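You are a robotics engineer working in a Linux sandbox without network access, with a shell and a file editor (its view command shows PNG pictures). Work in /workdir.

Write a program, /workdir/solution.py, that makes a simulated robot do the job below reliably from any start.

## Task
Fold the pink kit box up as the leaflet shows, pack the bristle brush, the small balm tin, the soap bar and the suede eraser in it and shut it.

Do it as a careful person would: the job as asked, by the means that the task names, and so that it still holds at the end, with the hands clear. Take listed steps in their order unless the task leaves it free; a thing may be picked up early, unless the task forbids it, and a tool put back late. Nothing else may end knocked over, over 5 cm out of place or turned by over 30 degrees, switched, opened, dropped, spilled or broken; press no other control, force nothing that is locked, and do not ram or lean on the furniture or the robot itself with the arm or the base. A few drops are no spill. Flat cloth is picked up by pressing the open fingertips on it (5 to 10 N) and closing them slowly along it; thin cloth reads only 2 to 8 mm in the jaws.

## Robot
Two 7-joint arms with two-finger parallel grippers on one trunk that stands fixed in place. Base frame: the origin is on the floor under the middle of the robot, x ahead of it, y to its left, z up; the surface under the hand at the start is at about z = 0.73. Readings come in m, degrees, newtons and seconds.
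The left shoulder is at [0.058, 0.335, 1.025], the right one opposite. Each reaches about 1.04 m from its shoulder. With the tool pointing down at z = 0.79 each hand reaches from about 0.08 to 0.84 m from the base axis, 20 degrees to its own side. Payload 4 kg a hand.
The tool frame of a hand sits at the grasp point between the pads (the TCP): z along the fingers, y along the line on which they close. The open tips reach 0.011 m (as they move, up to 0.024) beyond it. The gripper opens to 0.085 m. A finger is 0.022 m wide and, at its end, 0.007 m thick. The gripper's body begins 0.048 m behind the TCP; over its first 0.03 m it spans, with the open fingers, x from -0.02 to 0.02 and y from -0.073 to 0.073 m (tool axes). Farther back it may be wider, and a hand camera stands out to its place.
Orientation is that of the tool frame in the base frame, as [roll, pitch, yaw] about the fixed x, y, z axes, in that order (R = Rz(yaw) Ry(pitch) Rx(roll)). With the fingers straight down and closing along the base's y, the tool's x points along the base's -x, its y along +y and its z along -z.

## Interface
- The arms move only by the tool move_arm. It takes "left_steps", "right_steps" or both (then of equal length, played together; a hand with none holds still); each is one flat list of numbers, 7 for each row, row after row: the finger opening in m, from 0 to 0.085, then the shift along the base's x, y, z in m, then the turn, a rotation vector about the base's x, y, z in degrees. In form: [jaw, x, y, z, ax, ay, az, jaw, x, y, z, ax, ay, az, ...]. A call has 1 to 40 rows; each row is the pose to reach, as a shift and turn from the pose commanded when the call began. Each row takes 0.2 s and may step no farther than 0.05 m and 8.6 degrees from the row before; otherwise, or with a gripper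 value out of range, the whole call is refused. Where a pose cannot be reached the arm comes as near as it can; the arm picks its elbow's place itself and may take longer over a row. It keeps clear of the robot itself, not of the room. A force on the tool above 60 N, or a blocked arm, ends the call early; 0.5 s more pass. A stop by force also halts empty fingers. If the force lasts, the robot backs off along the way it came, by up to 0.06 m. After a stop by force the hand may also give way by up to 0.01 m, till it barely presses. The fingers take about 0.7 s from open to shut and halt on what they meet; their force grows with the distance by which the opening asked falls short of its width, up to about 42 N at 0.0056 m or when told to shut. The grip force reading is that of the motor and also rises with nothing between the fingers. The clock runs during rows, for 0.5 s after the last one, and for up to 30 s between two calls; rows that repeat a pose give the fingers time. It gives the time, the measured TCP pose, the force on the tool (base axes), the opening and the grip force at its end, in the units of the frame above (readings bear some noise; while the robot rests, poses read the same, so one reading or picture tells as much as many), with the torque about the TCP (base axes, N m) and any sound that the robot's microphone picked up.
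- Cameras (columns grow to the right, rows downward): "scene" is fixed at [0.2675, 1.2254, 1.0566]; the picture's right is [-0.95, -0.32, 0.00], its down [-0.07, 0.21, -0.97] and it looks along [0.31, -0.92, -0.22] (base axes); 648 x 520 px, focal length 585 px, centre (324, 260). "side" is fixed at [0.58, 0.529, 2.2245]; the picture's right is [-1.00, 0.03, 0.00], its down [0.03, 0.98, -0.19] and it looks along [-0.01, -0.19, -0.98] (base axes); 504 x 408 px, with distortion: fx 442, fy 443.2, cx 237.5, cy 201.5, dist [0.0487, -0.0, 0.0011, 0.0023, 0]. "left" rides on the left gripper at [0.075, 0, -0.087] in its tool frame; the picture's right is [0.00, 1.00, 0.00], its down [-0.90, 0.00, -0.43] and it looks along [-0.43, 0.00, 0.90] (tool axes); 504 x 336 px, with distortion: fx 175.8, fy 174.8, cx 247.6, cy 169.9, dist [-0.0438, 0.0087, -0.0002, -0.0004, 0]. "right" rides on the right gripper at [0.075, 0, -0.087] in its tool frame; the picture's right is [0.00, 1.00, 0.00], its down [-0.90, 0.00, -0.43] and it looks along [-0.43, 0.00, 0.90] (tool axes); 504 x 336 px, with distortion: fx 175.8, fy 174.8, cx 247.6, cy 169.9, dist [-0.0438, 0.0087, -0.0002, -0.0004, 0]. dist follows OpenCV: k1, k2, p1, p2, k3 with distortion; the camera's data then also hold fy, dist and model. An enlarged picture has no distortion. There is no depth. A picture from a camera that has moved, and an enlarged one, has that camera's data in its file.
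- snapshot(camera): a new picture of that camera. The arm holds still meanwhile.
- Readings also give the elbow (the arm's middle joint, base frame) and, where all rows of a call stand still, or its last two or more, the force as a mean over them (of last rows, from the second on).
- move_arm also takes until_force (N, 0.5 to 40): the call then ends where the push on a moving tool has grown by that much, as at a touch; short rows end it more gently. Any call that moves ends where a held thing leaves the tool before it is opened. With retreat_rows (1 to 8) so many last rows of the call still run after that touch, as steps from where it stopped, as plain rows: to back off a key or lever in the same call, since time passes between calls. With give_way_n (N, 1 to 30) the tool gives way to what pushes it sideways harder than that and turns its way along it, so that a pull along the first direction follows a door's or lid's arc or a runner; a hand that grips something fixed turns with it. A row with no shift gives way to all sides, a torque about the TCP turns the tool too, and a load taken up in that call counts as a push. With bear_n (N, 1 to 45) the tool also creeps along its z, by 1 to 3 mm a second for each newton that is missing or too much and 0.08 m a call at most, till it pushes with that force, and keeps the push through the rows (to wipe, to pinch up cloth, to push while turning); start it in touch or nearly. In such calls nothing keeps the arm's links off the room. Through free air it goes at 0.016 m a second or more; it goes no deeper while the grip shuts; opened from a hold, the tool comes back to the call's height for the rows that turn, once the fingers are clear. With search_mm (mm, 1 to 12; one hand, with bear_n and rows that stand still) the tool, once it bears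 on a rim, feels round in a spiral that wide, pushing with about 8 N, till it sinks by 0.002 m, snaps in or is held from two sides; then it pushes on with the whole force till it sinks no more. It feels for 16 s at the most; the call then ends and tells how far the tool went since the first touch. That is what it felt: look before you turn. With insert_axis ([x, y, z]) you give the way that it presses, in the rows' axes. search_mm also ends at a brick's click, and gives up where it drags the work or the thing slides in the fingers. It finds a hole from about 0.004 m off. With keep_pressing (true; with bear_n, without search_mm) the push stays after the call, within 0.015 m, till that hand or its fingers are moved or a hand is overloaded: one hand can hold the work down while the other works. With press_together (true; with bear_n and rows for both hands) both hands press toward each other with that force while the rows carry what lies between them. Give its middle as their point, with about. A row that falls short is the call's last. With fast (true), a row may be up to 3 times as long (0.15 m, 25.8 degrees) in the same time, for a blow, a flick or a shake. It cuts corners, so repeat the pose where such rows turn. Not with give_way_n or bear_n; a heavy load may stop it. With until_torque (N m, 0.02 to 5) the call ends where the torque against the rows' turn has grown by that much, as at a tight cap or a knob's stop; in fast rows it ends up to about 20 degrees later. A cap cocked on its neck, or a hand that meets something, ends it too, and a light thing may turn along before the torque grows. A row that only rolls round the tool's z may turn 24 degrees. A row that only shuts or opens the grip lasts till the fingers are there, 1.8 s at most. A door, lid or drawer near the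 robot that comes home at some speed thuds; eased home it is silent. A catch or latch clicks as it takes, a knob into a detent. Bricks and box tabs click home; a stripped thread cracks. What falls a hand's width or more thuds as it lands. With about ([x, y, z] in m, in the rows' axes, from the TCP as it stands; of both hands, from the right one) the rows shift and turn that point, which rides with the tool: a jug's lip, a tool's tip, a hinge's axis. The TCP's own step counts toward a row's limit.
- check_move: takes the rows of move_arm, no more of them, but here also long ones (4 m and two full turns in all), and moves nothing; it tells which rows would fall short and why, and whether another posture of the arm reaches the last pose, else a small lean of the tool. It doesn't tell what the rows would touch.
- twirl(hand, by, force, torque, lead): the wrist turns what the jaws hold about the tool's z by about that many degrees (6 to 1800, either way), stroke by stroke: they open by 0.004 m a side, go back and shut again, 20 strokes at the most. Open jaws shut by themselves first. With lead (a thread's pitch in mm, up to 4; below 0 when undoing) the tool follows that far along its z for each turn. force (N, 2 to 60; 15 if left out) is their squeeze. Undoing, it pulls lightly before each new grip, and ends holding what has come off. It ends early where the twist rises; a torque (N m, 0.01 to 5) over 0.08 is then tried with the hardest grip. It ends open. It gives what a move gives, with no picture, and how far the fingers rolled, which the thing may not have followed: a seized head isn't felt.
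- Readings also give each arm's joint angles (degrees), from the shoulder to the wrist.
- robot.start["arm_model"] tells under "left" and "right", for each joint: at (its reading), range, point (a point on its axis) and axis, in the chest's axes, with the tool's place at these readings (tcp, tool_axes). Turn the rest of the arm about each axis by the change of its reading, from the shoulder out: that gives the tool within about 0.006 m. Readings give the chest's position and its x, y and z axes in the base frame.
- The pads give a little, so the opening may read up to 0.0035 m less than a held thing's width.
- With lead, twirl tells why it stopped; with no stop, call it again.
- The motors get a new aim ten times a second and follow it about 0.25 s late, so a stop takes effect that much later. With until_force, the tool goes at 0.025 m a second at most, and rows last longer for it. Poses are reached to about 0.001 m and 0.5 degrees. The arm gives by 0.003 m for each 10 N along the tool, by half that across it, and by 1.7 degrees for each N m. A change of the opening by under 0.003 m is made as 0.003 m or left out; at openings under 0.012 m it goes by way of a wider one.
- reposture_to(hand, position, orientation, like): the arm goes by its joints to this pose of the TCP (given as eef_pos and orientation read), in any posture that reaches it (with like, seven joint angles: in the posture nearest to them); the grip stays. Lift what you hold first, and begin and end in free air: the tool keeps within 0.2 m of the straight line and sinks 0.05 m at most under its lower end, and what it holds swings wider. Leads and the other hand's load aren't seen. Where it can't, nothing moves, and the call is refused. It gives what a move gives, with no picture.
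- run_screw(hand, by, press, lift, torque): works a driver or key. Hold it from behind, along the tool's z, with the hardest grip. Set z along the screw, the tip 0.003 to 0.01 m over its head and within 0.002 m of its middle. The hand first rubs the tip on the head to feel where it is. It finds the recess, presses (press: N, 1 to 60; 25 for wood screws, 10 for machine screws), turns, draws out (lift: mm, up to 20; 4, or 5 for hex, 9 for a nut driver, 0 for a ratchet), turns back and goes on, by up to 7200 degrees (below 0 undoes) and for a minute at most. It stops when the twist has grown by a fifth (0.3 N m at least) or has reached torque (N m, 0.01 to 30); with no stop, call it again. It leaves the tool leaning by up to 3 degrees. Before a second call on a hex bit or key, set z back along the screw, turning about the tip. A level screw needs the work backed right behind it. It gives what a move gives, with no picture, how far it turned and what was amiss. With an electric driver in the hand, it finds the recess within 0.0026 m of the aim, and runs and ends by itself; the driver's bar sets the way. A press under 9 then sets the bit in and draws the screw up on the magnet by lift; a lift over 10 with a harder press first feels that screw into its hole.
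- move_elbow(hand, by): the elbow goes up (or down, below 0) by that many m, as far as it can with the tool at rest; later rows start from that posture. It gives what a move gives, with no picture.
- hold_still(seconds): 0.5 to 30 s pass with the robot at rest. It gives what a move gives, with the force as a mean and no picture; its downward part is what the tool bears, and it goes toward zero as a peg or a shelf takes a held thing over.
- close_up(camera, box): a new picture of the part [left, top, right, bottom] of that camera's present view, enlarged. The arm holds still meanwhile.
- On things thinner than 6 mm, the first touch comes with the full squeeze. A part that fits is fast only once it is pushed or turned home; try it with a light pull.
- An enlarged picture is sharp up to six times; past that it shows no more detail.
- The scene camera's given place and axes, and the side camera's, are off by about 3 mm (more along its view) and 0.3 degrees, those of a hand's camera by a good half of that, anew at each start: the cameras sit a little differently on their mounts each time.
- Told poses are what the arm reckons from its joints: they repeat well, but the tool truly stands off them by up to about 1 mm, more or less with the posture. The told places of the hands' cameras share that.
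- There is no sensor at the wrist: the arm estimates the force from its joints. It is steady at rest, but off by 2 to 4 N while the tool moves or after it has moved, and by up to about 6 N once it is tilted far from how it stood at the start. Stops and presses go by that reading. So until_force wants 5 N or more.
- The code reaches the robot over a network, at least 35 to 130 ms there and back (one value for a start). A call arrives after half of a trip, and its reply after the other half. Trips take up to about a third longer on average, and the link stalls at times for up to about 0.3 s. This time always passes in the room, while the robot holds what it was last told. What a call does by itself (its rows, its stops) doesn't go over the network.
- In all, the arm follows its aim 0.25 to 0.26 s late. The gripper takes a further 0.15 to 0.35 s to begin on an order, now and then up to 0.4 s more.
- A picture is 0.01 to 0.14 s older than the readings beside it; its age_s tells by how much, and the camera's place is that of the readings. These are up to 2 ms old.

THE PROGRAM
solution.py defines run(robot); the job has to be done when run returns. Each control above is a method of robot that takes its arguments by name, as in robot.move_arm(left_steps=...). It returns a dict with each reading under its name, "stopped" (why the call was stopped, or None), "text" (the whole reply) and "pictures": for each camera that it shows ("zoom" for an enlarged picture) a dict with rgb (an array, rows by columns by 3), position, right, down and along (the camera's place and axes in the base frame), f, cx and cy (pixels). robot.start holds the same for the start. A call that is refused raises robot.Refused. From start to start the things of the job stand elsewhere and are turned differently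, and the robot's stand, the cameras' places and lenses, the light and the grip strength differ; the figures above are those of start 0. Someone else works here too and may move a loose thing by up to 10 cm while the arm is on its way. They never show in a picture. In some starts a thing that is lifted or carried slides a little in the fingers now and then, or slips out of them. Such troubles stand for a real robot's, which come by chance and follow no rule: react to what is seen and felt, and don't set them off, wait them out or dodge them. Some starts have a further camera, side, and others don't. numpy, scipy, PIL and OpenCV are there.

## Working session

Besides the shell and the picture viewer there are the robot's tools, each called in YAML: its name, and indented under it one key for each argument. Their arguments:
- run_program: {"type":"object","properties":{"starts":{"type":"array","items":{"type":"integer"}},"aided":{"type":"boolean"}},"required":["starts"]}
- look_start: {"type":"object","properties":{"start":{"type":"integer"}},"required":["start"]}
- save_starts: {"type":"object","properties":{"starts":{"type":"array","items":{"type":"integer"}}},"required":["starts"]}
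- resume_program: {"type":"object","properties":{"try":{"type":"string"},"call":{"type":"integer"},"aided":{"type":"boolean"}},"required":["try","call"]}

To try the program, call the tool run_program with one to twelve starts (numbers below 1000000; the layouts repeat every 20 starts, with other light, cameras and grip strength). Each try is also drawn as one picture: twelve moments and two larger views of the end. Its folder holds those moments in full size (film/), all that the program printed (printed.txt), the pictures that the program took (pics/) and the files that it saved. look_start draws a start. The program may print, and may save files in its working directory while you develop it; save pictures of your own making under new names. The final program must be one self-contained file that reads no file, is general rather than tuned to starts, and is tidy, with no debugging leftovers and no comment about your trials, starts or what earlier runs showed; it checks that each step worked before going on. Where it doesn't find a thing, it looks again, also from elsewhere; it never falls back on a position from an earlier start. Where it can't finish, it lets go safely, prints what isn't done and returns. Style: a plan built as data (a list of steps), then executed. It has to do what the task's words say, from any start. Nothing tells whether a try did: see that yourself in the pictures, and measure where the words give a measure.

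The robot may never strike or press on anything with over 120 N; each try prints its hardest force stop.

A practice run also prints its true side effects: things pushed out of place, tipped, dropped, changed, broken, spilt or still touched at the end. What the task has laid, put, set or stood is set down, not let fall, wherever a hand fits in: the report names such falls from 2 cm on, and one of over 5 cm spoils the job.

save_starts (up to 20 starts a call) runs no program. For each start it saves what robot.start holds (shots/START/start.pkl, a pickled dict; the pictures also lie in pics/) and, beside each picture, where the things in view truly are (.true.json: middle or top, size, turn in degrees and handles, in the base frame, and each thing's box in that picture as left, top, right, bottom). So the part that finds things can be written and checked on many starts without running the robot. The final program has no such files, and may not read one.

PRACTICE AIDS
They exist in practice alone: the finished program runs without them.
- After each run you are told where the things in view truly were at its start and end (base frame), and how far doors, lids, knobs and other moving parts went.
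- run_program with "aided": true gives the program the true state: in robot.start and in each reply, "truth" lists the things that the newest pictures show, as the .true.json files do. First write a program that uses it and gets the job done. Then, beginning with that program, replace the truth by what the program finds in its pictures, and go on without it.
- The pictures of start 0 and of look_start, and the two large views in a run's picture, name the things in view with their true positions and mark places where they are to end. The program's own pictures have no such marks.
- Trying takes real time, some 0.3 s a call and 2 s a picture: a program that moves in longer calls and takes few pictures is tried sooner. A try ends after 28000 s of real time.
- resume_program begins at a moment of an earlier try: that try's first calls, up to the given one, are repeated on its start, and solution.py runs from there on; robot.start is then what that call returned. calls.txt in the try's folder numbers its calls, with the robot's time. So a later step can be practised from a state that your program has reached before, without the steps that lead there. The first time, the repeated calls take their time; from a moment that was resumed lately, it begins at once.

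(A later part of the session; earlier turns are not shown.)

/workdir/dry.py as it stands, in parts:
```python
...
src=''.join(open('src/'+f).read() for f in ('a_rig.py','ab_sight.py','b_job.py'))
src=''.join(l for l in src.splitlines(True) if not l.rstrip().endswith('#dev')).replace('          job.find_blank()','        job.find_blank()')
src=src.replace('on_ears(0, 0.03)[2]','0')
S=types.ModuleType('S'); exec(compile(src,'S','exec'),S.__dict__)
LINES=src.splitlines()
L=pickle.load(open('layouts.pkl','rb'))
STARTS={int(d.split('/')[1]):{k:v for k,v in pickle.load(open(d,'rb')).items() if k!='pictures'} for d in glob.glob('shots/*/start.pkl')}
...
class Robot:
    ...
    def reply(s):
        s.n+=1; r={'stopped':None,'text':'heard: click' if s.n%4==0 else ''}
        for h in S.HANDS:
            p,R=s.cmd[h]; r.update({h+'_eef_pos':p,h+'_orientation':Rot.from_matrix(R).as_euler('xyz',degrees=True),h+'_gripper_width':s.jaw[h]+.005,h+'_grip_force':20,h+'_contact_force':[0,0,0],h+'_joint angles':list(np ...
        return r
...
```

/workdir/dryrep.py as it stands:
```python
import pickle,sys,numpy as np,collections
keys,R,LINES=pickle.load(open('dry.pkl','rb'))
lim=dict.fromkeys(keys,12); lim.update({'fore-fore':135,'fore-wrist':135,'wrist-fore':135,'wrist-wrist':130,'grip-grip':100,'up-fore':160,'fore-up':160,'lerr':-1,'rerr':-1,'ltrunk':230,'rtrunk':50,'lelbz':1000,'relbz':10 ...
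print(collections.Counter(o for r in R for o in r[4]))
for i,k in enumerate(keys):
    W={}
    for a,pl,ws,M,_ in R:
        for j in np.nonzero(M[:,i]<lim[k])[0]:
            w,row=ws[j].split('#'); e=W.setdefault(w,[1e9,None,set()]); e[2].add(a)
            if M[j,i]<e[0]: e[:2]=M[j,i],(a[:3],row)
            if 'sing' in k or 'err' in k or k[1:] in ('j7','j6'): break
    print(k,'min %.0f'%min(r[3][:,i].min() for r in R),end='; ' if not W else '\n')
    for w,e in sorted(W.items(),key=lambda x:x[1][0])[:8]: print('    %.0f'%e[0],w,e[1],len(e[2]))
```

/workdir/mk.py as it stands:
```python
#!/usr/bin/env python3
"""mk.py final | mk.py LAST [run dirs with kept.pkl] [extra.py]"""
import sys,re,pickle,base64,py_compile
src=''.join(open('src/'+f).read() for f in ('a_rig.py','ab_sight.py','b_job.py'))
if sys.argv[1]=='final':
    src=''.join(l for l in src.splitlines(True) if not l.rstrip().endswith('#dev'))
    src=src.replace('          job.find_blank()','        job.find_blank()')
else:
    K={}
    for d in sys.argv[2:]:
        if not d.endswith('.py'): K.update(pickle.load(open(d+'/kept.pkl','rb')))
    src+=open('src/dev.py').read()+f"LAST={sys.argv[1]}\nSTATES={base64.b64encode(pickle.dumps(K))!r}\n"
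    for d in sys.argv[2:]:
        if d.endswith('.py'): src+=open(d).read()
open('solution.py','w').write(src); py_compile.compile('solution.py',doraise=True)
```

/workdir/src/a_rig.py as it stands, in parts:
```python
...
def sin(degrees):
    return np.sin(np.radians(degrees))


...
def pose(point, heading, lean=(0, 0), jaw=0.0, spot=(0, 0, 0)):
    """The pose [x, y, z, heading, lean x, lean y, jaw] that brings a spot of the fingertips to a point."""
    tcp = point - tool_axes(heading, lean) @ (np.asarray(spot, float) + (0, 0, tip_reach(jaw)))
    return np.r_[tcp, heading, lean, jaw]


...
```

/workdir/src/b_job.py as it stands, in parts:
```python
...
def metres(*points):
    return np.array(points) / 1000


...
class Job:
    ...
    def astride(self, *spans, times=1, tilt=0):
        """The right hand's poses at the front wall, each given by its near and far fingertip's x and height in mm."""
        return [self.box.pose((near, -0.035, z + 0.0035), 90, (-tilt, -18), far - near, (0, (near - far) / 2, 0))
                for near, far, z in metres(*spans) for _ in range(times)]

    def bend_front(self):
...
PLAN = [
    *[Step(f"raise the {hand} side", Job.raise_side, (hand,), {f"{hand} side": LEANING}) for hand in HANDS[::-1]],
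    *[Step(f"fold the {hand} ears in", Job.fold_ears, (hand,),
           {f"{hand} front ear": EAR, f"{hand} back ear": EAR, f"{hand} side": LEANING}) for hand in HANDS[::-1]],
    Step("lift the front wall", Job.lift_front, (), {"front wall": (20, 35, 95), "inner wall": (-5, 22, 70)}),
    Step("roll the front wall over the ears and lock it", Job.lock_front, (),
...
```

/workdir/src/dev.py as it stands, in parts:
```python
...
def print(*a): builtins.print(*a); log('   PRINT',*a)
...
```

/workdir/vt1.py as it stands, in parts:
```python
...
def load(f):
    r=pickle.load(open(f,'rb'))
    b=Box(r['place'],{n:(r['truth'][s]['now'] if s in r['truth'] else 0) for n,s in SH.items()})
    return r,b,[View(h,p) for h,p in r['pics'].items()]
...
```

```bash
cd /workdir && sed -n 285,495p src/b_job.py
```

```text
        A fingertip that is pushed from behind curls in, so the hand tilts till the load straightens it.
        """
        def pushing(angles, shift=(0, 0)):
            tilt = np.interp(sum(angles), (70, 120), (0, 22))
            x, z = (48.5, 7, 36) @ toward(180 - np.cumsum(angles)).T + (-79.5, 1.5) + shift - 48 * toward(tilt)
            return self.astride((x, x + 48, z), tilt=tilt)[0]

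        rest = vec(*[self.box.angle[name] for name in ("front wall", "wall top", "inner wall")])
        if rest[1] + rest[2] < 72:
            upright = vec(90, rest[1] + 7, rest[2] + 8)
            bends = [*np.linspace(rest, upright, 5), *np.linspace(upright, (90, 15, 96), 6)[1:]]
            path = [pushing(rest, (-28, -10)), *map(pushing, bends)]
        else:  # the inner wall is creased already and would land on the ears: the near finger goes first
            path = (self.astride((-122, -37, 26), (-100, -15, 33), (-77, 8, 40), tilt=25)
                    + self.astride((-77, -35, 44), times=4, tilt=25))
        self.travel({"right": path[0]}, 0.13)
        self.go("right", path[1:], step=0.012)
        show(self, 'below', 'both')  #dev
        self.go("right", self.astride((-76, -41, 42), times=3), step=0.012)
        show(self, 'upright', 'both')  #dev

    def work_front(self, *spans, times):
        self.go("right", self.astride(*spans, times=times), step=0.012)

    def seat_tabs(self):
        """Press on the rolled front wall and squeeze it by turns. Tells whether both tabs were heard to click."""
        on_top = lambda z: self.box.pose((-0.076, 0.052, z), 0, (0, 18))
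        self.go("left", [self.box.pose((0.03, 0.07, 0.1), 0, (0, 15)), on_top(0.084), on_top(0.064)])
        self.arms.clicks = 0
        locked = lambda: self.arms.clicks >= 2
        for _ in range(6):
            self.work_front((-78, -69, 20), times=3)
            self.press("left", on_top(0.056), 47, done=locked)
            for span in ((-78, -69, 13), (-81, -63, 13)):
                if not locked():
                    self.go("right", self.astride(span, times=3), step=0.004)
                    show(self, 'drag', 'both')  #dev
            if locked():
                break
            self.let_go("left", 0.008)
            self.work_front((-75, -72, 20), (-83, -60, 20), (-75, -72, 20), times=4)
            show(self, f'squeeze w={self.arms.width("right")*1000:.1f}', 'right')  #dev
        return locked()

    def pull_front(self):
        """Try the front wall with a light pull: if it only sticks, it comes open."""
        hold = self.holder(0.025, 0.01, 0, (12, 18))
        self.let_go("left", 0.02)
        self.travel({"left": raised(hold, 0.008)}, 0.08)
        self.press("left", hold, 15)
        self.work_front((-90, -60, 25), (-125, -88, 35), times=3)
        show(self, 'pulled', 'both')  #dev

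    def lock_front(self):
        """Roll the front wall over the ears, squeeze it flat and press its tabs into their slots."""
        self.stand_sides()
        self.bend_front()
        self.work_front((-76, -41, 36), (-77, -47, 29), (-77, -55, 23), (-78, -62, 20), *[(-78, -65, 19)] * 2, times=2)
        show(self, f'roll w={self.arms.width("right")*1000:.1f}', 'both')  #dev
        self.let_go("left", 0.04)
        self.work_front((-75, -72, 20), times=4)
        show(self, f'squeeze w={self.arms.width("right")*1000:.1f}', 'right')  #dev
        if not 0.0085 < self.arms.width("right") < 0.022:
            raise Failed("the front wall did not fold flat round the ears")
        if not self.seat_tabs():
            self.pull_front()
            raise Failed("its tabs did not click home")
        self.go("right", self.astride((-86, -61, 22), (-105, -30, 30), times=3) + self.astride((-105, -30, 90))
                + [self.box.pose((-0.075, -0.16, 0.12), 90, (0, -18))])
        self.let_go("left")
        self.press_home()

    def press_home(self):
        """Press straight down on the rolled front wall, to seat its tabs."""
        home = self.box.pose((-0.075, 0, 0.053), 0)
        self.travel({"left": raised(home, 0.012), "right": self.box.pose((0, -0.2, 0.2), -90)}, 0.065)
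        show(self, 'before home', 'left')  #dev
        self.press("left", home, 36)
        show(self, 'home', 'left')  #dev
        self.let_go("left")

    def draw_near(self):
        """Slide the tray toward the robot, so that both hands reach the lid and keep clear of the leaflet beside it."""
        box, way = self.box, max(0, self.box.place[0] - self.berth)
        hook = lambda x, z: box.pose((x, 0, z), 0, jaw=0.085, spot=(-0.011, 0, 0))
        self.travel({"left": hook(-0.05, 0.022), "right": box.pose((-0.07, -0.22, 0.2), -90)})
        self.go("left", [hook(-0.068 - way, 0.022)], step=0.012)
        self.go("left", [hook(-0.055 - way, 0.022), hook(-0.055 - way, 0.08)])
        self.box = Box((*box.point(-way, 0, 0)[:2], box.place[2]), box.angle)

    def check_near(self):
        return ["the tray is still too far off"] if self.box.place[0] > self.berth + 0.012 else []

    def tuck_back_ears(self):
        """Push both back ears well in, so that the lid's wings will pass them."""
        for hand, s in SIGN.items():
            hold = self.side_holder(hand, 0.2, 0.035)
            sweep = [self.box.pose((0.0735 + 0.044 * cos(a) + 0.011 * sin(a),
                                    s * (HALF_Y - 0.044 * sin(a) + 0.0125 * cos(a)), 0.028), 90 * s)
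                     for a in np.linspace(50, 178, 9)]
            self.travel({hand: sweep[0], OTHER[hand]: raised(hold, 0.008)}, 0.1)
            self.press(OTHER[hand], hold, 30)
            self.go(hand, sweep + sweep[-1:])
            self.go(hand, sweep[-2:1:-1] + [raised(sweep[1], 0.05)])
            self.let_go(OTHER[hand])

    def behind_lid(self, wall, lid=0, reach=0.124):
        """The pose of the shut left hand that holds the back wall and the lid at these angles."""
        if lid == 0:
            x = HALF_X + np.interp(wall, (20, 50), (0.191, 0.194)) * cos(wall) + CARD / 2 * sin(wall)
            z = 0.194 * sin(wall) - 0.02
        else:
            x, z = HALF_X - reach * sin(lid) + CARD / 2 * cos(lid), 0.05 + reach * cos(lid) + CARD / 2 * sin(lid)
        return self.box.pose((x, 0, z), 0, spot=(-0.011, 0, 0))

    def lift_lid_edge(self):
        """Prise the lid's far edge off the table, so that a finger gets behind it."""
        self.lift_edge("left", 0, vec(0.27, 0), 0, FLAP, 0, self.lid_holder(0.16), 52)
        self.let_go("right")

    def raise_back(self):
        """Lift the lid by its far edge, pinch that edge and swing the taut card up, to crease the back wall."""
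        box, hold = self.box, self.lid_holder(-0.01)
        far = lambda x, z, jaw: box.pose((x, 0, z), 90, jaw=jaw, spot=(0, jaw / 2, 0))
        edge = lambda angles: (WALL, LID, FLAP) @ toward(np.cumsum(angles)).T + (HALF_X, CARD / 2)
        rest = [box.angle[name] for name in ("back wall", "lid", "flap")]
        x, z = edge(rest)
        bite = min(z - 0.004, 0.018)
        held = lambda angles, jaw: far(*(edge(angles) - (CARD / 2, bite)), jaw)
        self.travel({"right": raised(hold, 0.008), "left": far(x + 0.011, z + 0.01, 0.05)}, z + 0.06)
        show(self, 'astride', 'left')  #dev
        self.press("right", hold, 30)
        bends = np.linspace(rest, (10, 30, 50), 7)
        self.go("left", [far(x + 0.011, z - bite, 0.05)] + [held(angles, 0.05) for angles in bends], step=0.015)
        show(self, 'lift', 'left')  #dev
        self.go("left", [held(bends[-1], jaw) for jaw in (0.04, 0.03, 0.02, 0.01, 0, 0, 0)])
        show(self, f'pinch w={self.arms.width("left")}', 'both')  #dev
        if not self.arms.holds("left"):
            raise Failed("the lid's edge is not in the fingers")
        arc = [raised(held((wall, lid, 90 - wall - lid), 0), 0.002)
               for wall, lid in ((25, 20), (40, 10), (55, 0), (70, 0), (82, 0), (90, 6), (90, 16))]
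        self.go("left", arc, step=0.02)
        self.arms.call("snapshot", camera="scene"); show(self, 'arc', 'both')  #dev
        self.go("left", arc[::-1], step=0.025)
        self.go("left", [held((30, 10, 20), 0.05)] * 3 + [far(0.275, 0.2, 0.05)])
        self.let_go("right")

    def tip_back(self, hand, hold):
        """Press the lid onto the table, along the arc of the spot where it is to be held: it backs the next fold."""
        box = self.box
        r = box.local(*hold[:2])[0] - HALF_X
        arc = [hold + np.r_[box.axes @ (r * cos(a) - r, 0, r * sin(a) + 0.008), 0, 0, 0, 0]
               for a in np.linspace(box.angle["back wall"] + 8, 0, 6)]
        self.travel({hand: arc[0]}, 0.17)
        self.go(hand, arc[1:], step=0.015)
        show(self, 'laid', hand)  #dev
        return arc[::-1]

    def fold_wing(self, hand):
        """Crease a wing against the lid, which the other hand holds flat on the table."""
        hold = self.side_holder(hand, 0.2, 0.035)
        way_up = self.tip_back(OTHER[hand], hold)
        self.flip(hand, hand + " wing", vec(0.2, SIGN[hand] * 0.087), 90 * SIGN[hand], 0.041, hold, 98)
        self.go(hand, [at_height(self.arms.aim[hand], 0.2)])
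        self.go(OTHER[hand], way_up, step=0.02)

    def fold_flap(self):
        """Crease the flap right over, so that it springs back to square."""
        hold = self.lid_holder(0.17)
        way_up = self.tip_back("right", hold)
        self.flip("left", "flap", vec(0.27, 0), 0, FLAP, hold, 186)
        self.go("left", [at_height(self.arms.aim["left"], 0.2)])
        self.go("right", way_up, step=0.02)

    # ---- packing

    def check_goods(self, *names):
        """See which of these goods lie in their places, clear of where the lid's wings come down."""
        box, (hand, away) = self.box, self.packer(self.box.place[1])
        self.travel({hand: box.pose((-0.075, 0, 0.13), 0), **away}, 0.16)
        views = [self.view(hand, self.table[hand]), *self.views]

        def in_place(name):
            found = [self.sight.find(view, name, box.point(0, 0, CARD), 0.1) for view in views]
            log(name, [(f'{f.fault:.2f}', round(f.length * 1000), ((box.local(*f.place) - GOODS[name].spot) * 1000).round()) if f is not UNSEEN else None for f in found], name in TRUTH and ((box.local(*TRUTH[name]['centre'][:2]) - GOODS[name].spot) * 1000).round())  #dev
            if found[0].fault < 2 * FLAT and abs(box.local(*found[0].place)[1]) + found[0].length / 2 > 0.083:
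                return False
            return any(lies(name, seen) and np.all(abs(box.local(*seen.place) - GOODS[name].spot) < 0.012)
                       for seen in found)

        self.packed = [name for name in names if in_place(name)]
        return [f"the {name} is not in its place" for name in names if name not in self.packed]

    def packer(self, y):
        """The hand that packs a good which lies at this y, and the travel goal of the other hand."""
        hand = "left" if max(self.box.place[1], y) > 0.23 else "right"
        return hand, self.parked(OTHER[hand])

    def floor(self, place):
        """The highest point that a good at this place may stand on."""
        return vec(*place, TABLE + (CARD if self.box.contains(place) else BOARD))

    def sightings(self, name):
        """Look for a good beside the box and in it, from one place after another. Doubtful sightings come last."""
        doubtful = []
        for x, y, heading in LOOKOUTS:
            q = self.box.pose((x, y, 0.15), heading)
            hand, away = self.packer(q[1])
            self.travel({hand: q, **away}, 0.16)
            seen = self.sight.find(self.view(hand, self.table[hand]), name, vec(*q[:2], TABLE + BOARD), 0.22)
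            record(self, 'seek', name, seen)  #dev
```

```bash
cd /workdir && cat x_bend.py x_d.py; cat src/dev.py; cat lk.sh; ls runs | tail -30
```

```text
def _lock(self):
    self.stand_sides()
    true=self.box; self.box=Box(self.box.place+(DX,0,0),self.box.angle)
    _show=globals()['show']
    def sh(job,tag,*a):
        if tag in ('below','upright'): job.arms.call('close_up',camera='scene',box=[280,230,440,360])
        _show(job,tag,*a)
    globals()['show']=sh
    self.bend_front()
    self.work_front((-76, -41, 36), (-77, -47, 29), (-77, -55, 23), (-78, -62, 20), *[(-78, -65, 19)] * 2, times=2)
    show(self, f'roll w={self.arms.width("right")*1000:.1f}', 'both')
    raise SystemExit
def run(robot):
    job=Job(robot); begin(job,list(PLAN))
    try: _lock(job)
    except SystemExit: pass
DX=0.004

# ---------------------------------------------------------------- development helpers
import time, pickle, base64, builtins
np.set_printoptions(precision=1, suppress=True, linewidth=200)
SHORT={'left side':'sL','right side':'sR','left front ear':'feL','right front ear':'feR','left back ear':'beL','right back ear':'beR','front wall':'fw','wall top':'top','inner wall':'in','back wall':'bw','lid':'lid','left wing':'wL','right wing':'wR','flap':'flap'}
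TRUTH={}
LOG=open('log.txt','w')
def log(*a): builtins.print(*a,file=LOG,flush=True)
def print(*a): builtins.print(*a); log('   PRINT',*a)
_call=Arms.call
TRACE=[]; NCALL=[0]; PICS={}; JM={h:(999,0,0) for h in HANDS}
def note(r):
    if r.get('truth'): TRUTH['fresh']=set()
    for t in r.get('truth') or []:
        n=t['name'].replace('pink kit box ','').replace('lid wing','wing').replace('lid flap','flap'); n=SHORT.get(n,n); TRUTH[n]=t; TRUTH['fresh'].add(n)
def call(self,name,**a):
    r=_call(self,name,**a); old=TRUTH.get('fresh',set()); note(r); NCALL[0]+=1
    if name!='snapshot': TRACE.append((NCALL[0],name,a,dict(self.aim),{k:v for k,v in r.items() if k not in ('pictures','truth')}))
    for h in HANDS:
        j=self.state[h+'_joint angles']; JM[h]=(min(JM[h][0],j[5]),max(JM[h][1],abs(j[6])),max(JM[h][2],abs(j[4])))
    if name=='snapshot':
        PICS[a['camera']]=r['pictures'][a['camera']]
        if TRUTH: TRUTH['fresh']|=old
    if r.get('stopped') and 'as much as was asked' not in r['stopped']: log('   STOP',NCALL[0],r['stopped'].replace('stopped in ','')[:90])
    for l in r['text'].split('\n'):
        if name=='move_arm' and l.strip() and not re.match(r'time|left_|right_|chest|left joints|right joints|stopped in|stops so|truth',l): log('   NOTE',NCALL[0],l.replace('approached as far as the arm can','')[:160])
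    return r
Arms.call=call
def show(job,tag,hand=None,quiet=False):
    a=job.arms; o=f"[{NCALL[0]}] {tag}: "
    if TRUTH and not quiet:
        b=TRUTH['pink kit box']; hide=('feL','feR','sL','sR','fw','in') if TRUTH.get('fw',{}).get('now',0)>85 and TRUTH.get('wR',{}).get('now',0)>20 else [k for k in ('feL','feR','beL','beR') if 83<TRUTH.get(k,{}).get('now',0)<94]
        o+=' '.join(f"{k}{'' if k in TRUTH['fresh'] else '?'}={TRUTH[k]['now']:.0f}" for k in SHORT.values() if k in TRUTH and abs(TRUTH[k]['now'])>1.4 and k not in hide)
        o+=f" box {b['centre'][0]*1000:.0f},{b['centre'][1]*1000:.0f},{b['yaw']+90:.0f}"+(f" tilt {b['tilt']}" if b['tilt'] else '')
    for h in ([hand] if hand in HANDS else HANDS if hand else []):
        o+=f" |{h[0]} z{(a.measured(h)[2]-TABLE-tip_reach(a.width(h)))*1000:.0f} e"+','.join(f"{v:.0f}" for v in (a.measured(h)-a.aim[h])[:3]*1000)+' F'+','.join(f"{v:.0f}" for v in a.force(h))
    if tag in ('guide',): o+=' J '+' '.join(h[0]+','.join(f"{a.state[h+'_joint angles'][k]:.0f}" for k in (2,4,5,6)) for h in HANDS)
    log(o)
def true_place():
    b=TRUTH['pink kit box']; F=TRUTH['fresh']; P=[(0,0)]; Q=[b['centre'][:2]]
    flat=lambda *ks: all(k in TRUTH and abs(TRUTH[k]['now'])<2.5 for k in ks)
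    for k,p,ok in (('sL',(0,.0915),1),('sR',(0,-.0915),1),('fw',(-.0765,0),1),('bw',(.0765,0),1),('lid',(.126,0),flat('bw')),('flap',(.27,0),flat('bw','lid'))):
        if ok and k in F: P.append(p); Q.append(TRUTH[k]['pivot'][:2])
    for k in ('lid','flap'):
        if k in F and 'bw' in F and 'lid' in F and not flat('bw'):
            w,l=TRUTH['bw']['now'],TRUTH['lid']['now']
            P.append((.0765+.0495*cos(w)+(.144*cos(w+l) if k=='flap' else 0),0)); Q.append(TRUTH[k]['pivot'][:2])
    P,Q=np.array(P),np.array(Q); p,q=P-P.mean(0),Q-Q.mean(0)
    S=(p*p).sum(); y0=b['yaw']+90
    yaw=np.degrees(np.arctan2((p[:,0]*q[:,1]-p[:,1]*q[:,0]).sum(),(p*q).sum())) if S>0.004 else y0
    w=S/(np.degrees(.0003)**2); yaw=(yaw*w+y0/.09)/(w+1/.09)
    return np.r_[Q.mean(0)-turn((0,0,1),yaw)[:2,:2]@P.mean(0),yaw]
NREC=[0]; LASTANG={}
def record(job,tag,*more):
    NREC[0]+=1; b=job.box; aided='pink kit box' in TRUTH
    pickle.dump(dict(pics=dict(PICS),truth=dict(TRUTH),place=true_place() if aided else b.place,est=(b.place,b.angle),mounts=job.sight.mounts,table=job.table,more=[tuple(m) if isinstance(m,Seen) else m for m in more]),open(f'rec_{NREC[0]:02d}_{tag}.pkl','wb')); PICS.clear()
    if tag in ('seek','hover'):
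        n,p=more; o='none' if p is UNSEEN else f'{p.place*1000} yaw {p.yaw:.0f} len {p.length*1000:.0f} f{p.fault:.2f}'
        if p is not UNSEEN and n in TRUTH: o+=f" err {(p.place-TRUTH[n]['centre'][:2])*1000} {(p.yaw-TRUTH[n]['yaw']+90)%180-90:.0f}"
        return log(f'[{NCALL[0]}] {tag} {n}',o)
    o=f"[{NCALL[0]}] == {tag} {' '.join(more)} t={job.arms.state['time']:.0f} {b.place*(1000,1000,1)} m{job.sight.share[0]:.2f} "
    o+=' '.join(f"{SHORT[k]}={v:.0f}"+(f"/{TRUTH[SHORT[k]]['now']:.0f}" if SHORT[k] in TRUTH else '') for k,v in b.angle.items() if v!=LASTANG.get(k,0)); LASTANG.update(b.angle)
    if 'leaflet' in TRUTH['fresh'] if aided else 0: o+=f" LEAF {TRUTH['leaflet']['centre'][:2]}"
    if aided: o+=f" err {(b.place-true_place())*(1000,1000,1)}"
    o+=' J '+' '.join(h[0]+','.join(f'{v:.0f}' for v in JM[h]) for h in HANDS); JM.update({h:(999,0,0) for h in HANDS})
    log(o)
KEPT={}
def keep(job,left):
    KEPT[(round(job.arms.state['time'],1),round(job.arms.state['left_eef_pos'][1],2))]=dict(call=NCALL[0],left=len(left),place=job.box.place,angle=job.box.angle,mounts=job.sight.mounts,table=job.table,aim=dict(job.arms.aim),packed=list(job.packed),berth=job.berth)
    pickle.dump(KEPT,open('kept.pkl','wb')); pickle.dump(({k:v for k,v in job.arms.robot.start.items() if k not in ('pictures','truth')},TRACE),open('trace.pkl','wb'))
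    return len(PLAN)-len(left)>=LAST
_init=Arms.__init__
def init(self,robot):
    robot.start.setdefault('arm_model',{'left':{'axis':[[0,0,-1]]*7},'right':{'axis':[[0,0,1]]*7}}); note(robot.start); _init(self,robot)
Arms.__init__=init
def begin(job,left):
    st=job.arms.state
    if st['time']<0.1: return left
    K=pickle.loads(base64.b64decode(STATES))
    k=K[min(K,key=lambda k:abs(k[0]-st['time'])+50*abs(k[1]-st['left_eef_pos'][1]))]
    job.box=Box(k['place'],k['angle']); job.sight.mounts=k['mounts']; job.table=k['table']; job.packed=k.get('packed',[]); job.berth=k.get('berth',min(.44,k['place'][0]-.078)); LASTANG.update(k['angle'])
    exact=min(abs(k_[0]-st['time']) for k_ in K if K[k_] is k)<0.5; left=left[len(left)-k['left']:]
    job.arms.aim=k['aim'] if exact else {h:np.r_[job.arms.measured(h,k['aim'][h][3])[:6],k['aim'][h][6]] for h in HANDS}
    job.look({} if exact else {n:u for n,(_,u,_) in left[0].folds.items()}); return left
#!/bin/bash
sed -n '/below:/,/== draw_near/p' runs/$1/log.txt | sed 's/sL=[0-9]* sR=[0-9]* //' | grep -v 'STOP\|ears:\|off:' | cut -c1-135 | awk '/pressing/{if(p)next;p=1} !/pressing/{p=0} {print}'
103_start304
103_start305
103_start306
103_start307
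103_start308
103_start309
104_start302
105_start302
106_start302
107_start302
108_start302
109_start302
110_start310
110_start311
110_start312
110_start313
110_start314
110_start315
110_start316
110_start317
110_start318
110_start319
110_start320
110_start322
111_start314
112_start314
113_start314
114_start314
115_start314
116_start314
```

```bash
cd /workdir && for r in 111 112 113 114 115 116; do echo == $r; cut -c1-200 runs/${r}_start314/log.txt; done; diff <(cat src/a_rig.py src/ab_sight.py src/b_job.py | grep -v '#dev$') v/solution_110.py; ls runs/116_start314 runs/116_start314/pics; cat runs/110_start314/printed.txt | head -30
```

```text
== 111
== 112
[2] begin: sL=71 sR=70 fw=35 in=19 box 462,116,5
[2] == flat  t=183 [462.6 116.4   5.1] m1.00 fw=34/35 in=21/19 sL=70/71 feL=90/89 beL=90/92 sR=70/70 feR=90/89 beR=90/89 err [0.2 0.2 0.3] J l59,93,14 r64,115,7
[5] ears: sL=92 sR=92 fw=34 in=19 box 462,117,5 |l z35 e2,-0,6 F1,-1,12
[6] off: sL=92 sR=92 fw?=34 in?=19 box 462,117,5 |l z34 e2,-1,6 F1,-1,11
[8] below: sL=92 sR=92 fw=84 top=14 in=94 box 466,117,6 |l z33 e2,-0,4 F-0,-0,9 |r z50 e2,0,3 F1,-1,6
[9] upright: sL=92 sR=92 fw=90 top=11 in=99 box 466,117,6 |l z33 e2,-0,4 F-0,-0,9 |r z48 e1,-0,3 F-2,-2,4
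[10] roll w=16.0: sL=92 sR=92 fw=91 top=27 in=134 box 466,117,6 |l z33 e1,-0,4 F-0,-0,9 |r z27 e5,0,6 F3,-4,12
   STOP 11 row 4 (left hand): the held thing left the tool; the commanded pose is now the measured on
[13] squeeze w=12.1: sL=92 sR=92 fw=91 top=42 in=129 box 463,115,4 |r z26 e1,1,3 F-1,-4,7
   STOP 16 row 3 (right hand): the held thing left the tool; the commanded pose is now the measured o
   NOTE 16 heard: click, click
[17] pressing: sL=89 sR=89 fw=90 top=84 in=97 box 462,116,5 |l z51 e3,0,11 F-2,2,34
[20] before home: sL=89 sR=89 fw=89 top=85 in=94 box 462,116,5 |l z64 e1,0,-1 F1,1,-0
[22] home: sL=89 sR=89 fw=91 top=87 in=94 box 462,116,5 |l z51 e3,-2,14 F-2,3,32
[26] == lock_front  t=243 [462.5 115.9   5. ] m0.98 fw=89/89 top=89/86 in=90/94 sL=89/89 sR=89/89 err [0.1 0.1 0.2] J l14,90,20 r17,117,62
== 113
== 114
== 115
[2] begin: sL=71 sR=70 fw=35 in=19 box 462,116,5
[5] ears: sL=92 sR=92 fw=34 in=19 box 462,117,5 |l z35 e2,-1,6 F0,-0,12
[6] off: sL=92 sR=92 fw?=34 in?=19 box 462,117,5 |l z34 e2,-1,5 F1,-1,11
[9] below: sL=92 sR=92 beL=95 fw=86 top=13 in=93 box 468,116,6 |l z33 e2,-0,4 F-0,-2,9 |r z50 e3,0,3 F1,-1,5
[11] upright: sL=92 sR=92 beL=95 fw=90 top=10 in=101 box 468,116,6 |l z33 e2,-0,4 F-0,-2,9 |r z47 e-0,0,3 F-2,-2,6
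[12] roll w=16.7: sL=92 sR=92 beL=96 fw=91 top=25 in=135 box 469,116,6 |l z33 e1,-0,4 F-0,-2,9 |r z27 e5,1,6 F2,-4,10
== 116
[2] begin: sL=71 sR=70 fw=35 in=19 box 462,116,5
[5] ears: sL=92 sR=92 fw=34 in=19 box 462,117,5 |l z35 e2,-1,6 F0,-0,12
[6] off: sL=92 sR=92 fw?=34 in?=19 box 462,117,5 |l z34 e2,-1,5 F1,-1,11
[9] below: sL=92 sR=92 beL=94 fw=90 top=21 in=90 box 467,116,6 |l z33 e2,-0,4 F0,-1,9 |r z40 e1,0,4 F-2,-3,6
   STOP 10 row 5 (right hand): the held thing left the tool; the commanded pose is now the measured o
[12] upright: sL=92 sR=92 fw=90 top=13 in=100 box 467,116,6 |l z32 e2,-0,4 F0,-0,9 |r z46 e0,-0,1 F-2,-4,2
[13] roll w=16.7: sL=92 sR=92 beL=94 fw=91 top=26 in=135 box 467,116,6 |l z32 e2,-1,3 F0,-0,9 |r z26 e3,1,5 F1,-3,9
604,606c604
<         """Pictures of both hands. Once the lid is up they stand apart: fingers can't then hide it in both."""
<         x = {"left": 0.05, "right": 0.05 if box.angle["back wall"] < 70 else 0.015}
<         goals = {hand: box.pose((x[hand], 0.09 * s, 0.212), 90 * s, (0, 15 * s)) for hand, s in SIGN.items()}
---
>         goals = {hand: box.pose((0.05, 0.09 * s, 0.212), 90 * s, (0, 15 * s)) for hand, s in SIGN.items()}
637c635
<             views = self.view_from_sides(Box(self.box.place + aside, self.box.angle))
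---
>             views = self.view_from_sides(Box(self.box.place + aside))
758,761c756
<         """Get the right fingers astride the upright front wall, with the inner wall bent down under the far one.
< 
<         A fingertip that is pushed from behind curls in, so the hand tilts till the load straightens it.
<         """
---
>         """Get the right fingers astride the upright front wall, with the inner wall bent down under the far one."""
763,765c758,759
<             tilt = np.interp(sum(angles), (70, 120), (0, 22))
<             x, z = (48.5, 7, 36) @ toward(180 - np.cumsum(angles)).T + (-79.5, 1.5) + shift - 48 * toward(tilt)
<             return self.astride((x, x + 48, z), tilt=tilt)[0]
---
>             x, z = (48.5, 7, 36) @ toward(180 - np.cumsum(angles)).T + (-79.5, 1.5) + shift
>             return x - 48, x, z
768c762
<         if rest[1] + rest[2] < 72:
---
>         if rest[1] + rest[2] < 50:
771c765
<             path = [pushing(rest, (-28, -10)), *map(pushing, bends)]
---
>             path = self.astride(pushing(rest, (-28, -10)), *map(pushing, bends))
815c809
<         if not 0.0085 < self.arms.width("right") < 0.022:
---
>         if not 0.005 < self.arms.width("right") < 0.022:
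1185c1179
<           job.find_blank()
---
>         job.find_blank()
runs/116_start314:
calls.txt
film
film.png
log.txt
pics
printed.txt
solution.py

runs/116_start314/pics:
118_right.json
118_right.png
119_left.json
119_left.png
120_right.json
120_right.png
129_zoom.json
129_zoom.png
132_zoom.json
132_zoom.png
roll the front wall over the ears and lock it: the front wall did not fold flat round the ears
roll the front wall over the ears and lock it: the front wall stands at 48 degrees, the wall top stands at 12 degrees, the inner wall stands at 43 degrees, the left side stands at 71 degrees, the right side stands at 72 degrees
roll the front wall over the ears and lock it: its tabs did not click home
roll the front wall over the ears and lock it: the front wall stands at 45 degrees, the wall top stands at -1 degrees, the inner wall stands at 29 degrees, the left side stands at 70 degrees, the right side stands at 64 degrees
roll the front wall over the ears and lock it: the left fingers slipped off the back ears
roll the front wall over the ears and lock it: the front wall stands at 45 degrees, the wall top stands at 1 degrees, the inner wall stands at 28 degrees, the left side stands at 72 degrees, the right side stands at 70 degrees
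roll the front wall over the ears and lock it: the left fingers slipped off the back ears
roll the front wall over the ears and lock it: the front wall stands at 45 degrees, the wall top stands at 3 degrees, the inner wall stands at 25 degrees, the left side stands at 72 degrees, the right side stands at 70 degrees
Stopped: the front wall stands at 45 degrees, the wall top stands at 3 degrees, the inner wall stands at 25 degrees, the left side stands at 72 degrees, the right side stands at 70 degrees. Not done: roll the front wall over the ears and lock it; draw the tray near; tuck the back ears in; lift the lid's far edge; raise the back wall; fold the lid's right wing; fold the lid's left wing; fold the lid's flap; pack the bristle brush; pack the small balm tin; pack the soap bar; pack the suede eraser; lower the lid with its wings inside; shut the lid with its flap tucked in; press the front wall home.cut: runs/113_start314/log.txt: No such file or directory
cut: runs/114_start314/log.txt: No such file or directory
```

```bash
cd /workdir && ls runs/115_start314/pics runs/113_start314/pics runs/114_start314/pics runs/111_start314/pics; cat mont.py; python3 - <<'E'
import pickle,numpy as np
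L=pickle.load(open('layouts.pkl','rb'))
for k in sorted(L): b=L[k]['pink kit box']; print(k,np.round(b['centre'][:2],3),round(b['yaw']+90,1))
E
```

```text
runs/111_start314/pics:
117_right.json
117_right.png

runs/113_start314/pics:
128_zoom.json
128_zoom.png
129_left.json
129_left.png
130_right.json
130_right.png

runs/114_start314/pics:
132_zoom.json
132_zoom.png
133_left.json
133_left.png
134_right.json
134_right.png

runs/115_start314/pics:
118_right.json
118_right.png
119_left.json
119_left.png
120_right.json
120_right.png
129_zoom.json
129_zoom.png
131_zoom.json
131_zoom.png
import sys,cv2,numpy as np
def mont(files,out,cols=3,w=None,scale=1):
    ims=[cv2.imread(f) for f in files]
    ims=[cv2.resize(i,None,fx=scale,fy=scale,interpolation=cv2.INTER_CUBIC if scale>1 else cv2.INTER_AREA) for i in ims]
    H=max(i.shape[0] for i in ims);W=max(i.shape[1] for i in ims)
    rows=(len(ims)+cols-1)//cols
    M=np.zeros((rows*H,cols*W,3),np.uint8)
    for k,i in enumerate(ims):
        cv2.putText(i,files[k].split('/')[-1],(3,15),0,0.5,(0,255,255),1)
        M[k//cols*H:k//cols*H+i.shape[0],k%cols*W:k%cols*W+i.shape[1]]=i
    cv2.imwrite(out,M)
if __name__=='__main__':
    mont(sys.argv[4:],sys.argv[1],int(sys.argv[2]),scale=float(sys.argv[3]))
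0 [0.499 0.218] 0.0
1 [0.435 0.155] 0.0
2 [0.504 0.211] -4.0
3 [0.502 0.123] 0.0
4 [0.464 0.169] 1.0
5 [0.464 0.113] 1.0
6 [0.485 0.055] 0.0
7 [0.567 0.167] -1.0
8 [0.504 0.112] 3.0
9 [0.561 0.262] -2.0
10 [0.466 0.163] -1.0
11 [0.435 0.155] 0.0
12 [0.498 0.112] -3.0
13 [0.452 0.161] -2.0
14 [0.458 0.115] 5.0
15 [0.439 0.159] -2.0
16 [0.435 0.155] 0.0
17 [0.435 0.155] 0.0
18 [0.456 0.162] -4.0
19 [0.435 0.155] 0.0
```

```bash
cd /workdir && python3 mont.py m1.png 3 0.7 runs/113_start314/pics/128_zoom.png runs/115_start314/pics/129_zoom.png runs/116_start314/pics/129_zoom.png runs/114_start314/pics/132_zoom.png runs/115_start314/pics/131_zoom.png runs/116_start314/pics/132_zoom.png
```

```text
(no output)
```

View /workdir/m1.png

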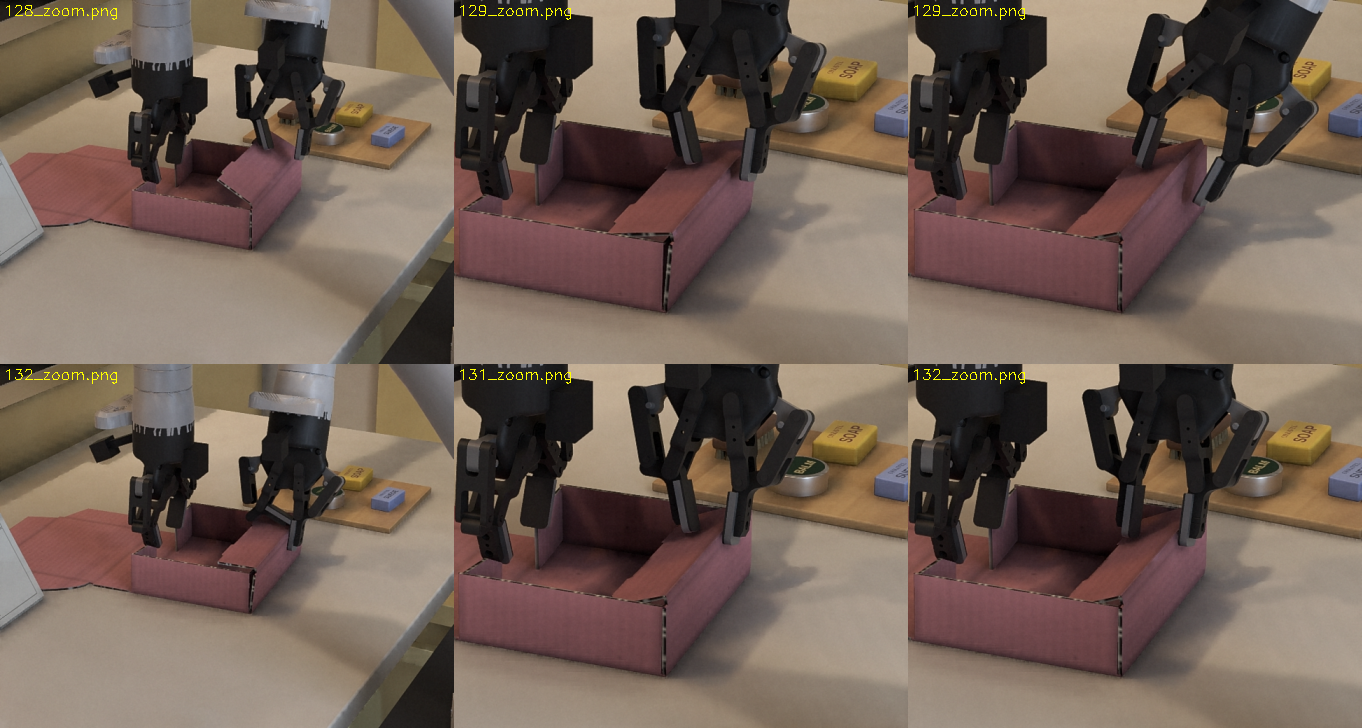

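```bash
cd /workdir && python3 - <<'E'
s=open('dry.py').read()
s=s.replace("h+'_gripper_width':s.jaw[h]+.005","h+'_gripper_width':s.jaw[h]+(.009 if .002<s.jaw[h]<.004 else .005)")
s=s.replace("S=types.ModuleType('S')","import os\nfor a,b in eval(os.environ.get('SUB','[]')):\n    assert a in src,a\n    src=src.replace(a,b)\nS=types.ModuleType('S')")
s=s.replace("LINES=src.splitlines()","LINES=src.splitlines()\ndel S.PLAN[int(os.environ.get('N',99)):]")
open('dry.py','w').write(s)
E
cat > dry2.py <<'E'
import pickle,numpy as np,collections
keys,R,LINES=pickle.load(open('dry.pkl','rb'))
print(collections.Counter(o for r in R for o in r[4]))
for k in ('rj6sing','rj5','rj7','rj2sing','rj1','rtrunk','fore-fore','wrist-wrist','grip-grip'):
    i=keys.index(k); D={}
    for a,pl,ws,M,_ in R:
        m=[('lock_front' in w and 'bend_front' in w) for w in ws]
        D[a[0]]=min(D.get(a[0],1e9),M[m,i].min())
    print(k,' '.join(f'{l}:{v:.0f}' for l,v in sorted(D.items())))
E
export OMP_NUM_THREADS=1
for sub in '[("(70, 120), (0, 22)","(70, 120), (0, 0)")]' '[]' '[("(70, 120), (0, 22)","(110, 170), (0, 22)")]' '[("(70, 120), (0, 22)","(110, 170), (0, 16)")]' '[("(-tilt, -18)","(-tilt, -18+tilt/2)")]'; do echo "$sub"; ( time SUB="$sub" N=6 python3 dry.py 48 78 1 ) 2>&1 | grep real; python3 dry2.py; done
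```

```text
[("(70, 120), (0, 22)","(70, 120), (0, 0)")]
real	0m25.518s
Counter({'The box is folded, packed and shut.': 48})
rj6sing 0:23 1:14 2:27 5:16 6:9 7:27 8:15 9:34 12:16 14:13 15:15 18:20
rj5 0:126 1:122 2:125 5:122 6:124 7:132 8:124 9:131 12:126 14:123 15:124 18:124
rj7 0:70 1:85 2:78 5:74 6:61 7:58 8:65 9:61 12:76 14:61 15:89 18:92
rj2sing 0:37 1:31 2:42 5:33 6:26 7:39 8:31 9:45 12:33 14:30 15:31 18:35
rj1 0:130 1:125 2:131 5:143 6:142 7:145 8:146 9:127 12:136 14:147 15:122 18:124
rtrunk 0:281 1:215 2:286 5:258 6:279 7:322 8:306 9:271 12:266 14:254 15:211 18:228
fore-fore 0:181 1:190 2:182 5:192 6:191 7:182 8:190 9:175 12:188 14:192 15:189 18:188
wrist-wrist 0:159 1:159 2:159 5:159 6:159 7:159 8:159 9:159 12:159 14:159 15:159 18:159
grip-grip 0:145 1:145 2:145 5:145 6:145 7:145 8:145 9:145 12:145 14:145 15:145 18:145
[]
real	0m24.473s
Counter({'The box is folded, packed and shut.': 48})
rj6sing 0:5 1:-41 2:10 5:-40 6:-17 7:6 8:-7 9:18 12:-6 14:-17 15:-5 18:9
rj5 0:119 1:55 2:113 5:53 6:96 7:132 8:116 9:129 12:112 14:101 15:95 18:100
rj7 0:70 1:85 2:78 5:74 6:61 7:58 8:65 9:61 12:76 14:61 15:89 18:92
rj2sing 0:37 1:31 2:39 5:30 6:26 7:39 8:31 9:45 12:32 14:28 15:31 18:35
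rj1 0:112 1:92 2:115 5:95 6:102 7:127 8:114 9:115 12:100 14:102 15:92 18:100
rtrunk 0:207 1:114 2:224 5:126 6:163 7:270 8:218 9:224 12:152 14:162 15:112 18:152
fore-fore 0:181 1:190 2:182 5:192 6:191 7:182 8:190 9:176 12:188 14:192 15:189 18:188
wrist-wrist 0:159 1:159 2:159 5:159 6:159 7:159 8:159 9:159 12:159 14:159 15:159 18:159
grip-grip 0:145 1:145 2:145 5:145 6:145 7:145 8:145 9:145 12:145 14:145 15:145 18:145
[("(70, 120), (0, 22)","(110, 170), (0, 22)")]
real	0m23.913s
Counter({'The box is folded, packed and shut.': 48})
rj6sing 0:5 1:-42 2:10 5:-14 6:-16 7:6 8:-7 9:18 12:-6 14:-17 15:-4 18:9
rj5 0:119 1:56 2:113 5:101 6:102 7:132 8:116 9:129 12:113 14:103 15:100 18:101
rj7 0:70 1:85 2:78 5:74 6:61 7:58 8:65 9:61 12:76 14:61 15:89 18:92
rj2sing 0:37 1:31 2:42 5:33 6:26 7:39 8:31 9:45 12:33 14:30 15:31 18:35
rj1 0:111 1:92 2:115 5:96 6:103 7:127 8:114 9:116 12:101 14:103 15:92 18:100
rtrunk 0:206 1:114 2:224 5:132 6:168 7:270 8:218 9:225 12:154 14:167 15:112 18:151
fore-fore 0:181 1:190 2:182 5:192 6:191 7:182 8:190 9:176 12:188 14:192 15:189 18:188
wrist-wrist 0:159 1:159 2:159 5:159 6:159 7:159 8:159 9:159 12:159 14:159 15:159 18:159
grip-grip 0:145 1:145 2:145 5:145 6:145 7:145 8:145 9:145 12:145 14:145 15:145 18:145
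[("(70, 120), (0, 22)","(110, 170), (0, 16)")]
real	0m23.940s
Counter({'The box is folded, packed and shut.': 48})
rj6sing 0:13 1:5 2:19 5:1 6:-4 7:16 8:3 9:25 12:6 14:-4 15:6 18:13
rj5 0:126 1:107 2:122 5:110 6:117 7:132 8:122 9:131 12:121 14:116 15:112 18:113
rj7 0:70 1:85 2:78 5:74 6:61 7:58 8:65 9:61 12:76 14:61 15:89 18:92
rj2sing 0:37 1:31 2:42 5:33 6:26 7:39 8:31 9:45 12:33 14:30 15:31 18:35
rj1 0:124 1:111 2:126 5:125 6:126 7:139 8:134 9:123 12:122 14:125 15:109 18:114
rtrunk 0:260 1:203 2:266 5:258 6:267 7:307 8:294 9:257 12:253 14:254 15:196 18:218
fore-fore 0:181 1:190 2:182 5:192 6:191 7:182 8:190 9:176 12:188 14:192 15:189 18:188
wrist-wrist 0:159 1:159 2:159 5:159 6:159 7:159 8:159 9:159 12:159 14:159 15:159 18:159
grip-grip 0:145 1:145 2:145 5:145 6:145 7:145 8:145 9:145 12:145 14:145 15:145 18:145
[("(-tilt, -18)","(-tilt, -18+tilt/2)")]
real	0m23.247s
Counter({'The box is folded, packed and shut.': 48})
rj6sing 0:23 1:14 2:27 5:16 6:4 7:25 8:14 9:34 12:16 14:9 15:15 18:20
rj5 0:124 1:111 2:121 5:109 6:109 7:132 8:114 9:131 12:117 14:108 15:117 18:118
rj7 0:70 1:85 2:78 5:74 6:61 7:58 8:65 9:61 12:76 14:61 15:89 18:92
rj2sing 0:37 1:31 2:42 5:33 6:26 7:39 8:31 9:45 12:33 14:30 15:31 18:35
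rj1 0:114 1:108 2:118 5:121 6:110 7:124 8:117 9:114 12:116 14:112 15:106 18:111
rtrunk 0:218 1:186 2:236 5:242 6:200 7:261 8:229 9:219 12:225 14:208 15:180 18:201
fore-fore 0:181 1:190 2:182 5:192 6:191 7:182 8:190 9:176 12:188 14:192 15:189 18:188
wrist-wrist 0:159 1:159 2:159 5:159 6:159 7:159 8:159 9:159 12:159 14:159 15:159 18:159
grip-grip 0:145 1:145 2:145 5:145 6:145 7:145 8:145 9:145 12:145 14:145 15:145 18:145
```

```bash
cd /workdir && python3 - <<'E'
p='src/b_job.py'; s=open(p).read()
old='''        return [self.box.pose((near, -0.035, z + 0.0035), 90, (-tilt, -18), far - near, (0, (near - far) / 2, 0))
                for near, far, z in metres(*spans) for _ in range(times)]
'''
new='''        lean = (-tilt, tilt / 2 - 18)
        return [self.box.pose((near, -0.035, z - 0.011 * sin(lean[1])), 90, lean, far - near, (0, (near - far) / 2, 0))
                for near, far, z in metres(*spans) for _ in range(times)]
'''
assert old in s
s=s.replace(old,new).replace("(70, 120), (0, 22)","(80, 140), (0, 22)")
open(p,'w').write(s)
E
export OMP_NUM_THREADS=1; python3 dry.py 96 78 1 && python3 dryrep.py; ./mk.py 6
```

```text
Counter({'The box is folded, packed and shut.': 96})
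fore-fore min 129
    129 lock_front/stand_sides:747 ((9, 1007, 1080), '0') 8
    129 lock_front/stand_sides:746 ((9, 1007, 1080), '8') 4
fore-wrist min 129
    129 lock_front/stand_sides:747 ((9, 1007, 1080), '0') 8
    129 lock_front/stand_sides:746 ((9, 1007, 1080), '8') 4
wrist-fore min 143; wrist-wrist min 137; grip-grip min 102; up-fore min 155
    155 lower_lid/lower_lid:1104 ((9, 1007, 1080), '15') 1
    158 lower_lid/lower_lid:1105 ((9, 1007, 1080), '0') 1
fore-up min 240; lj1 min 100; lj2 min 47; lj3 min 99; lj4 min 4; lj5 min 112; lj6 min 19; lj7 min 14; lj6sing min 10; lj2sing min 0; lerr min -0; ltrunk min 275; lelbz min 1111; rj1 min 55; rj2 min 48; rj3 min 77; rj4 min 6; rj5 min 94; rj6 min 21; rj7 min 18; rj6sing min -12
    -1 raise_back/raise_back:881 ((6, 1145, 1085), '8') 63
    3 raise_back/raise_back:882 ((8, 1003, 14), '0') 1
rj2sing min -44; rerr min -0; rtrunk min 137; relbz min 1110; 
```

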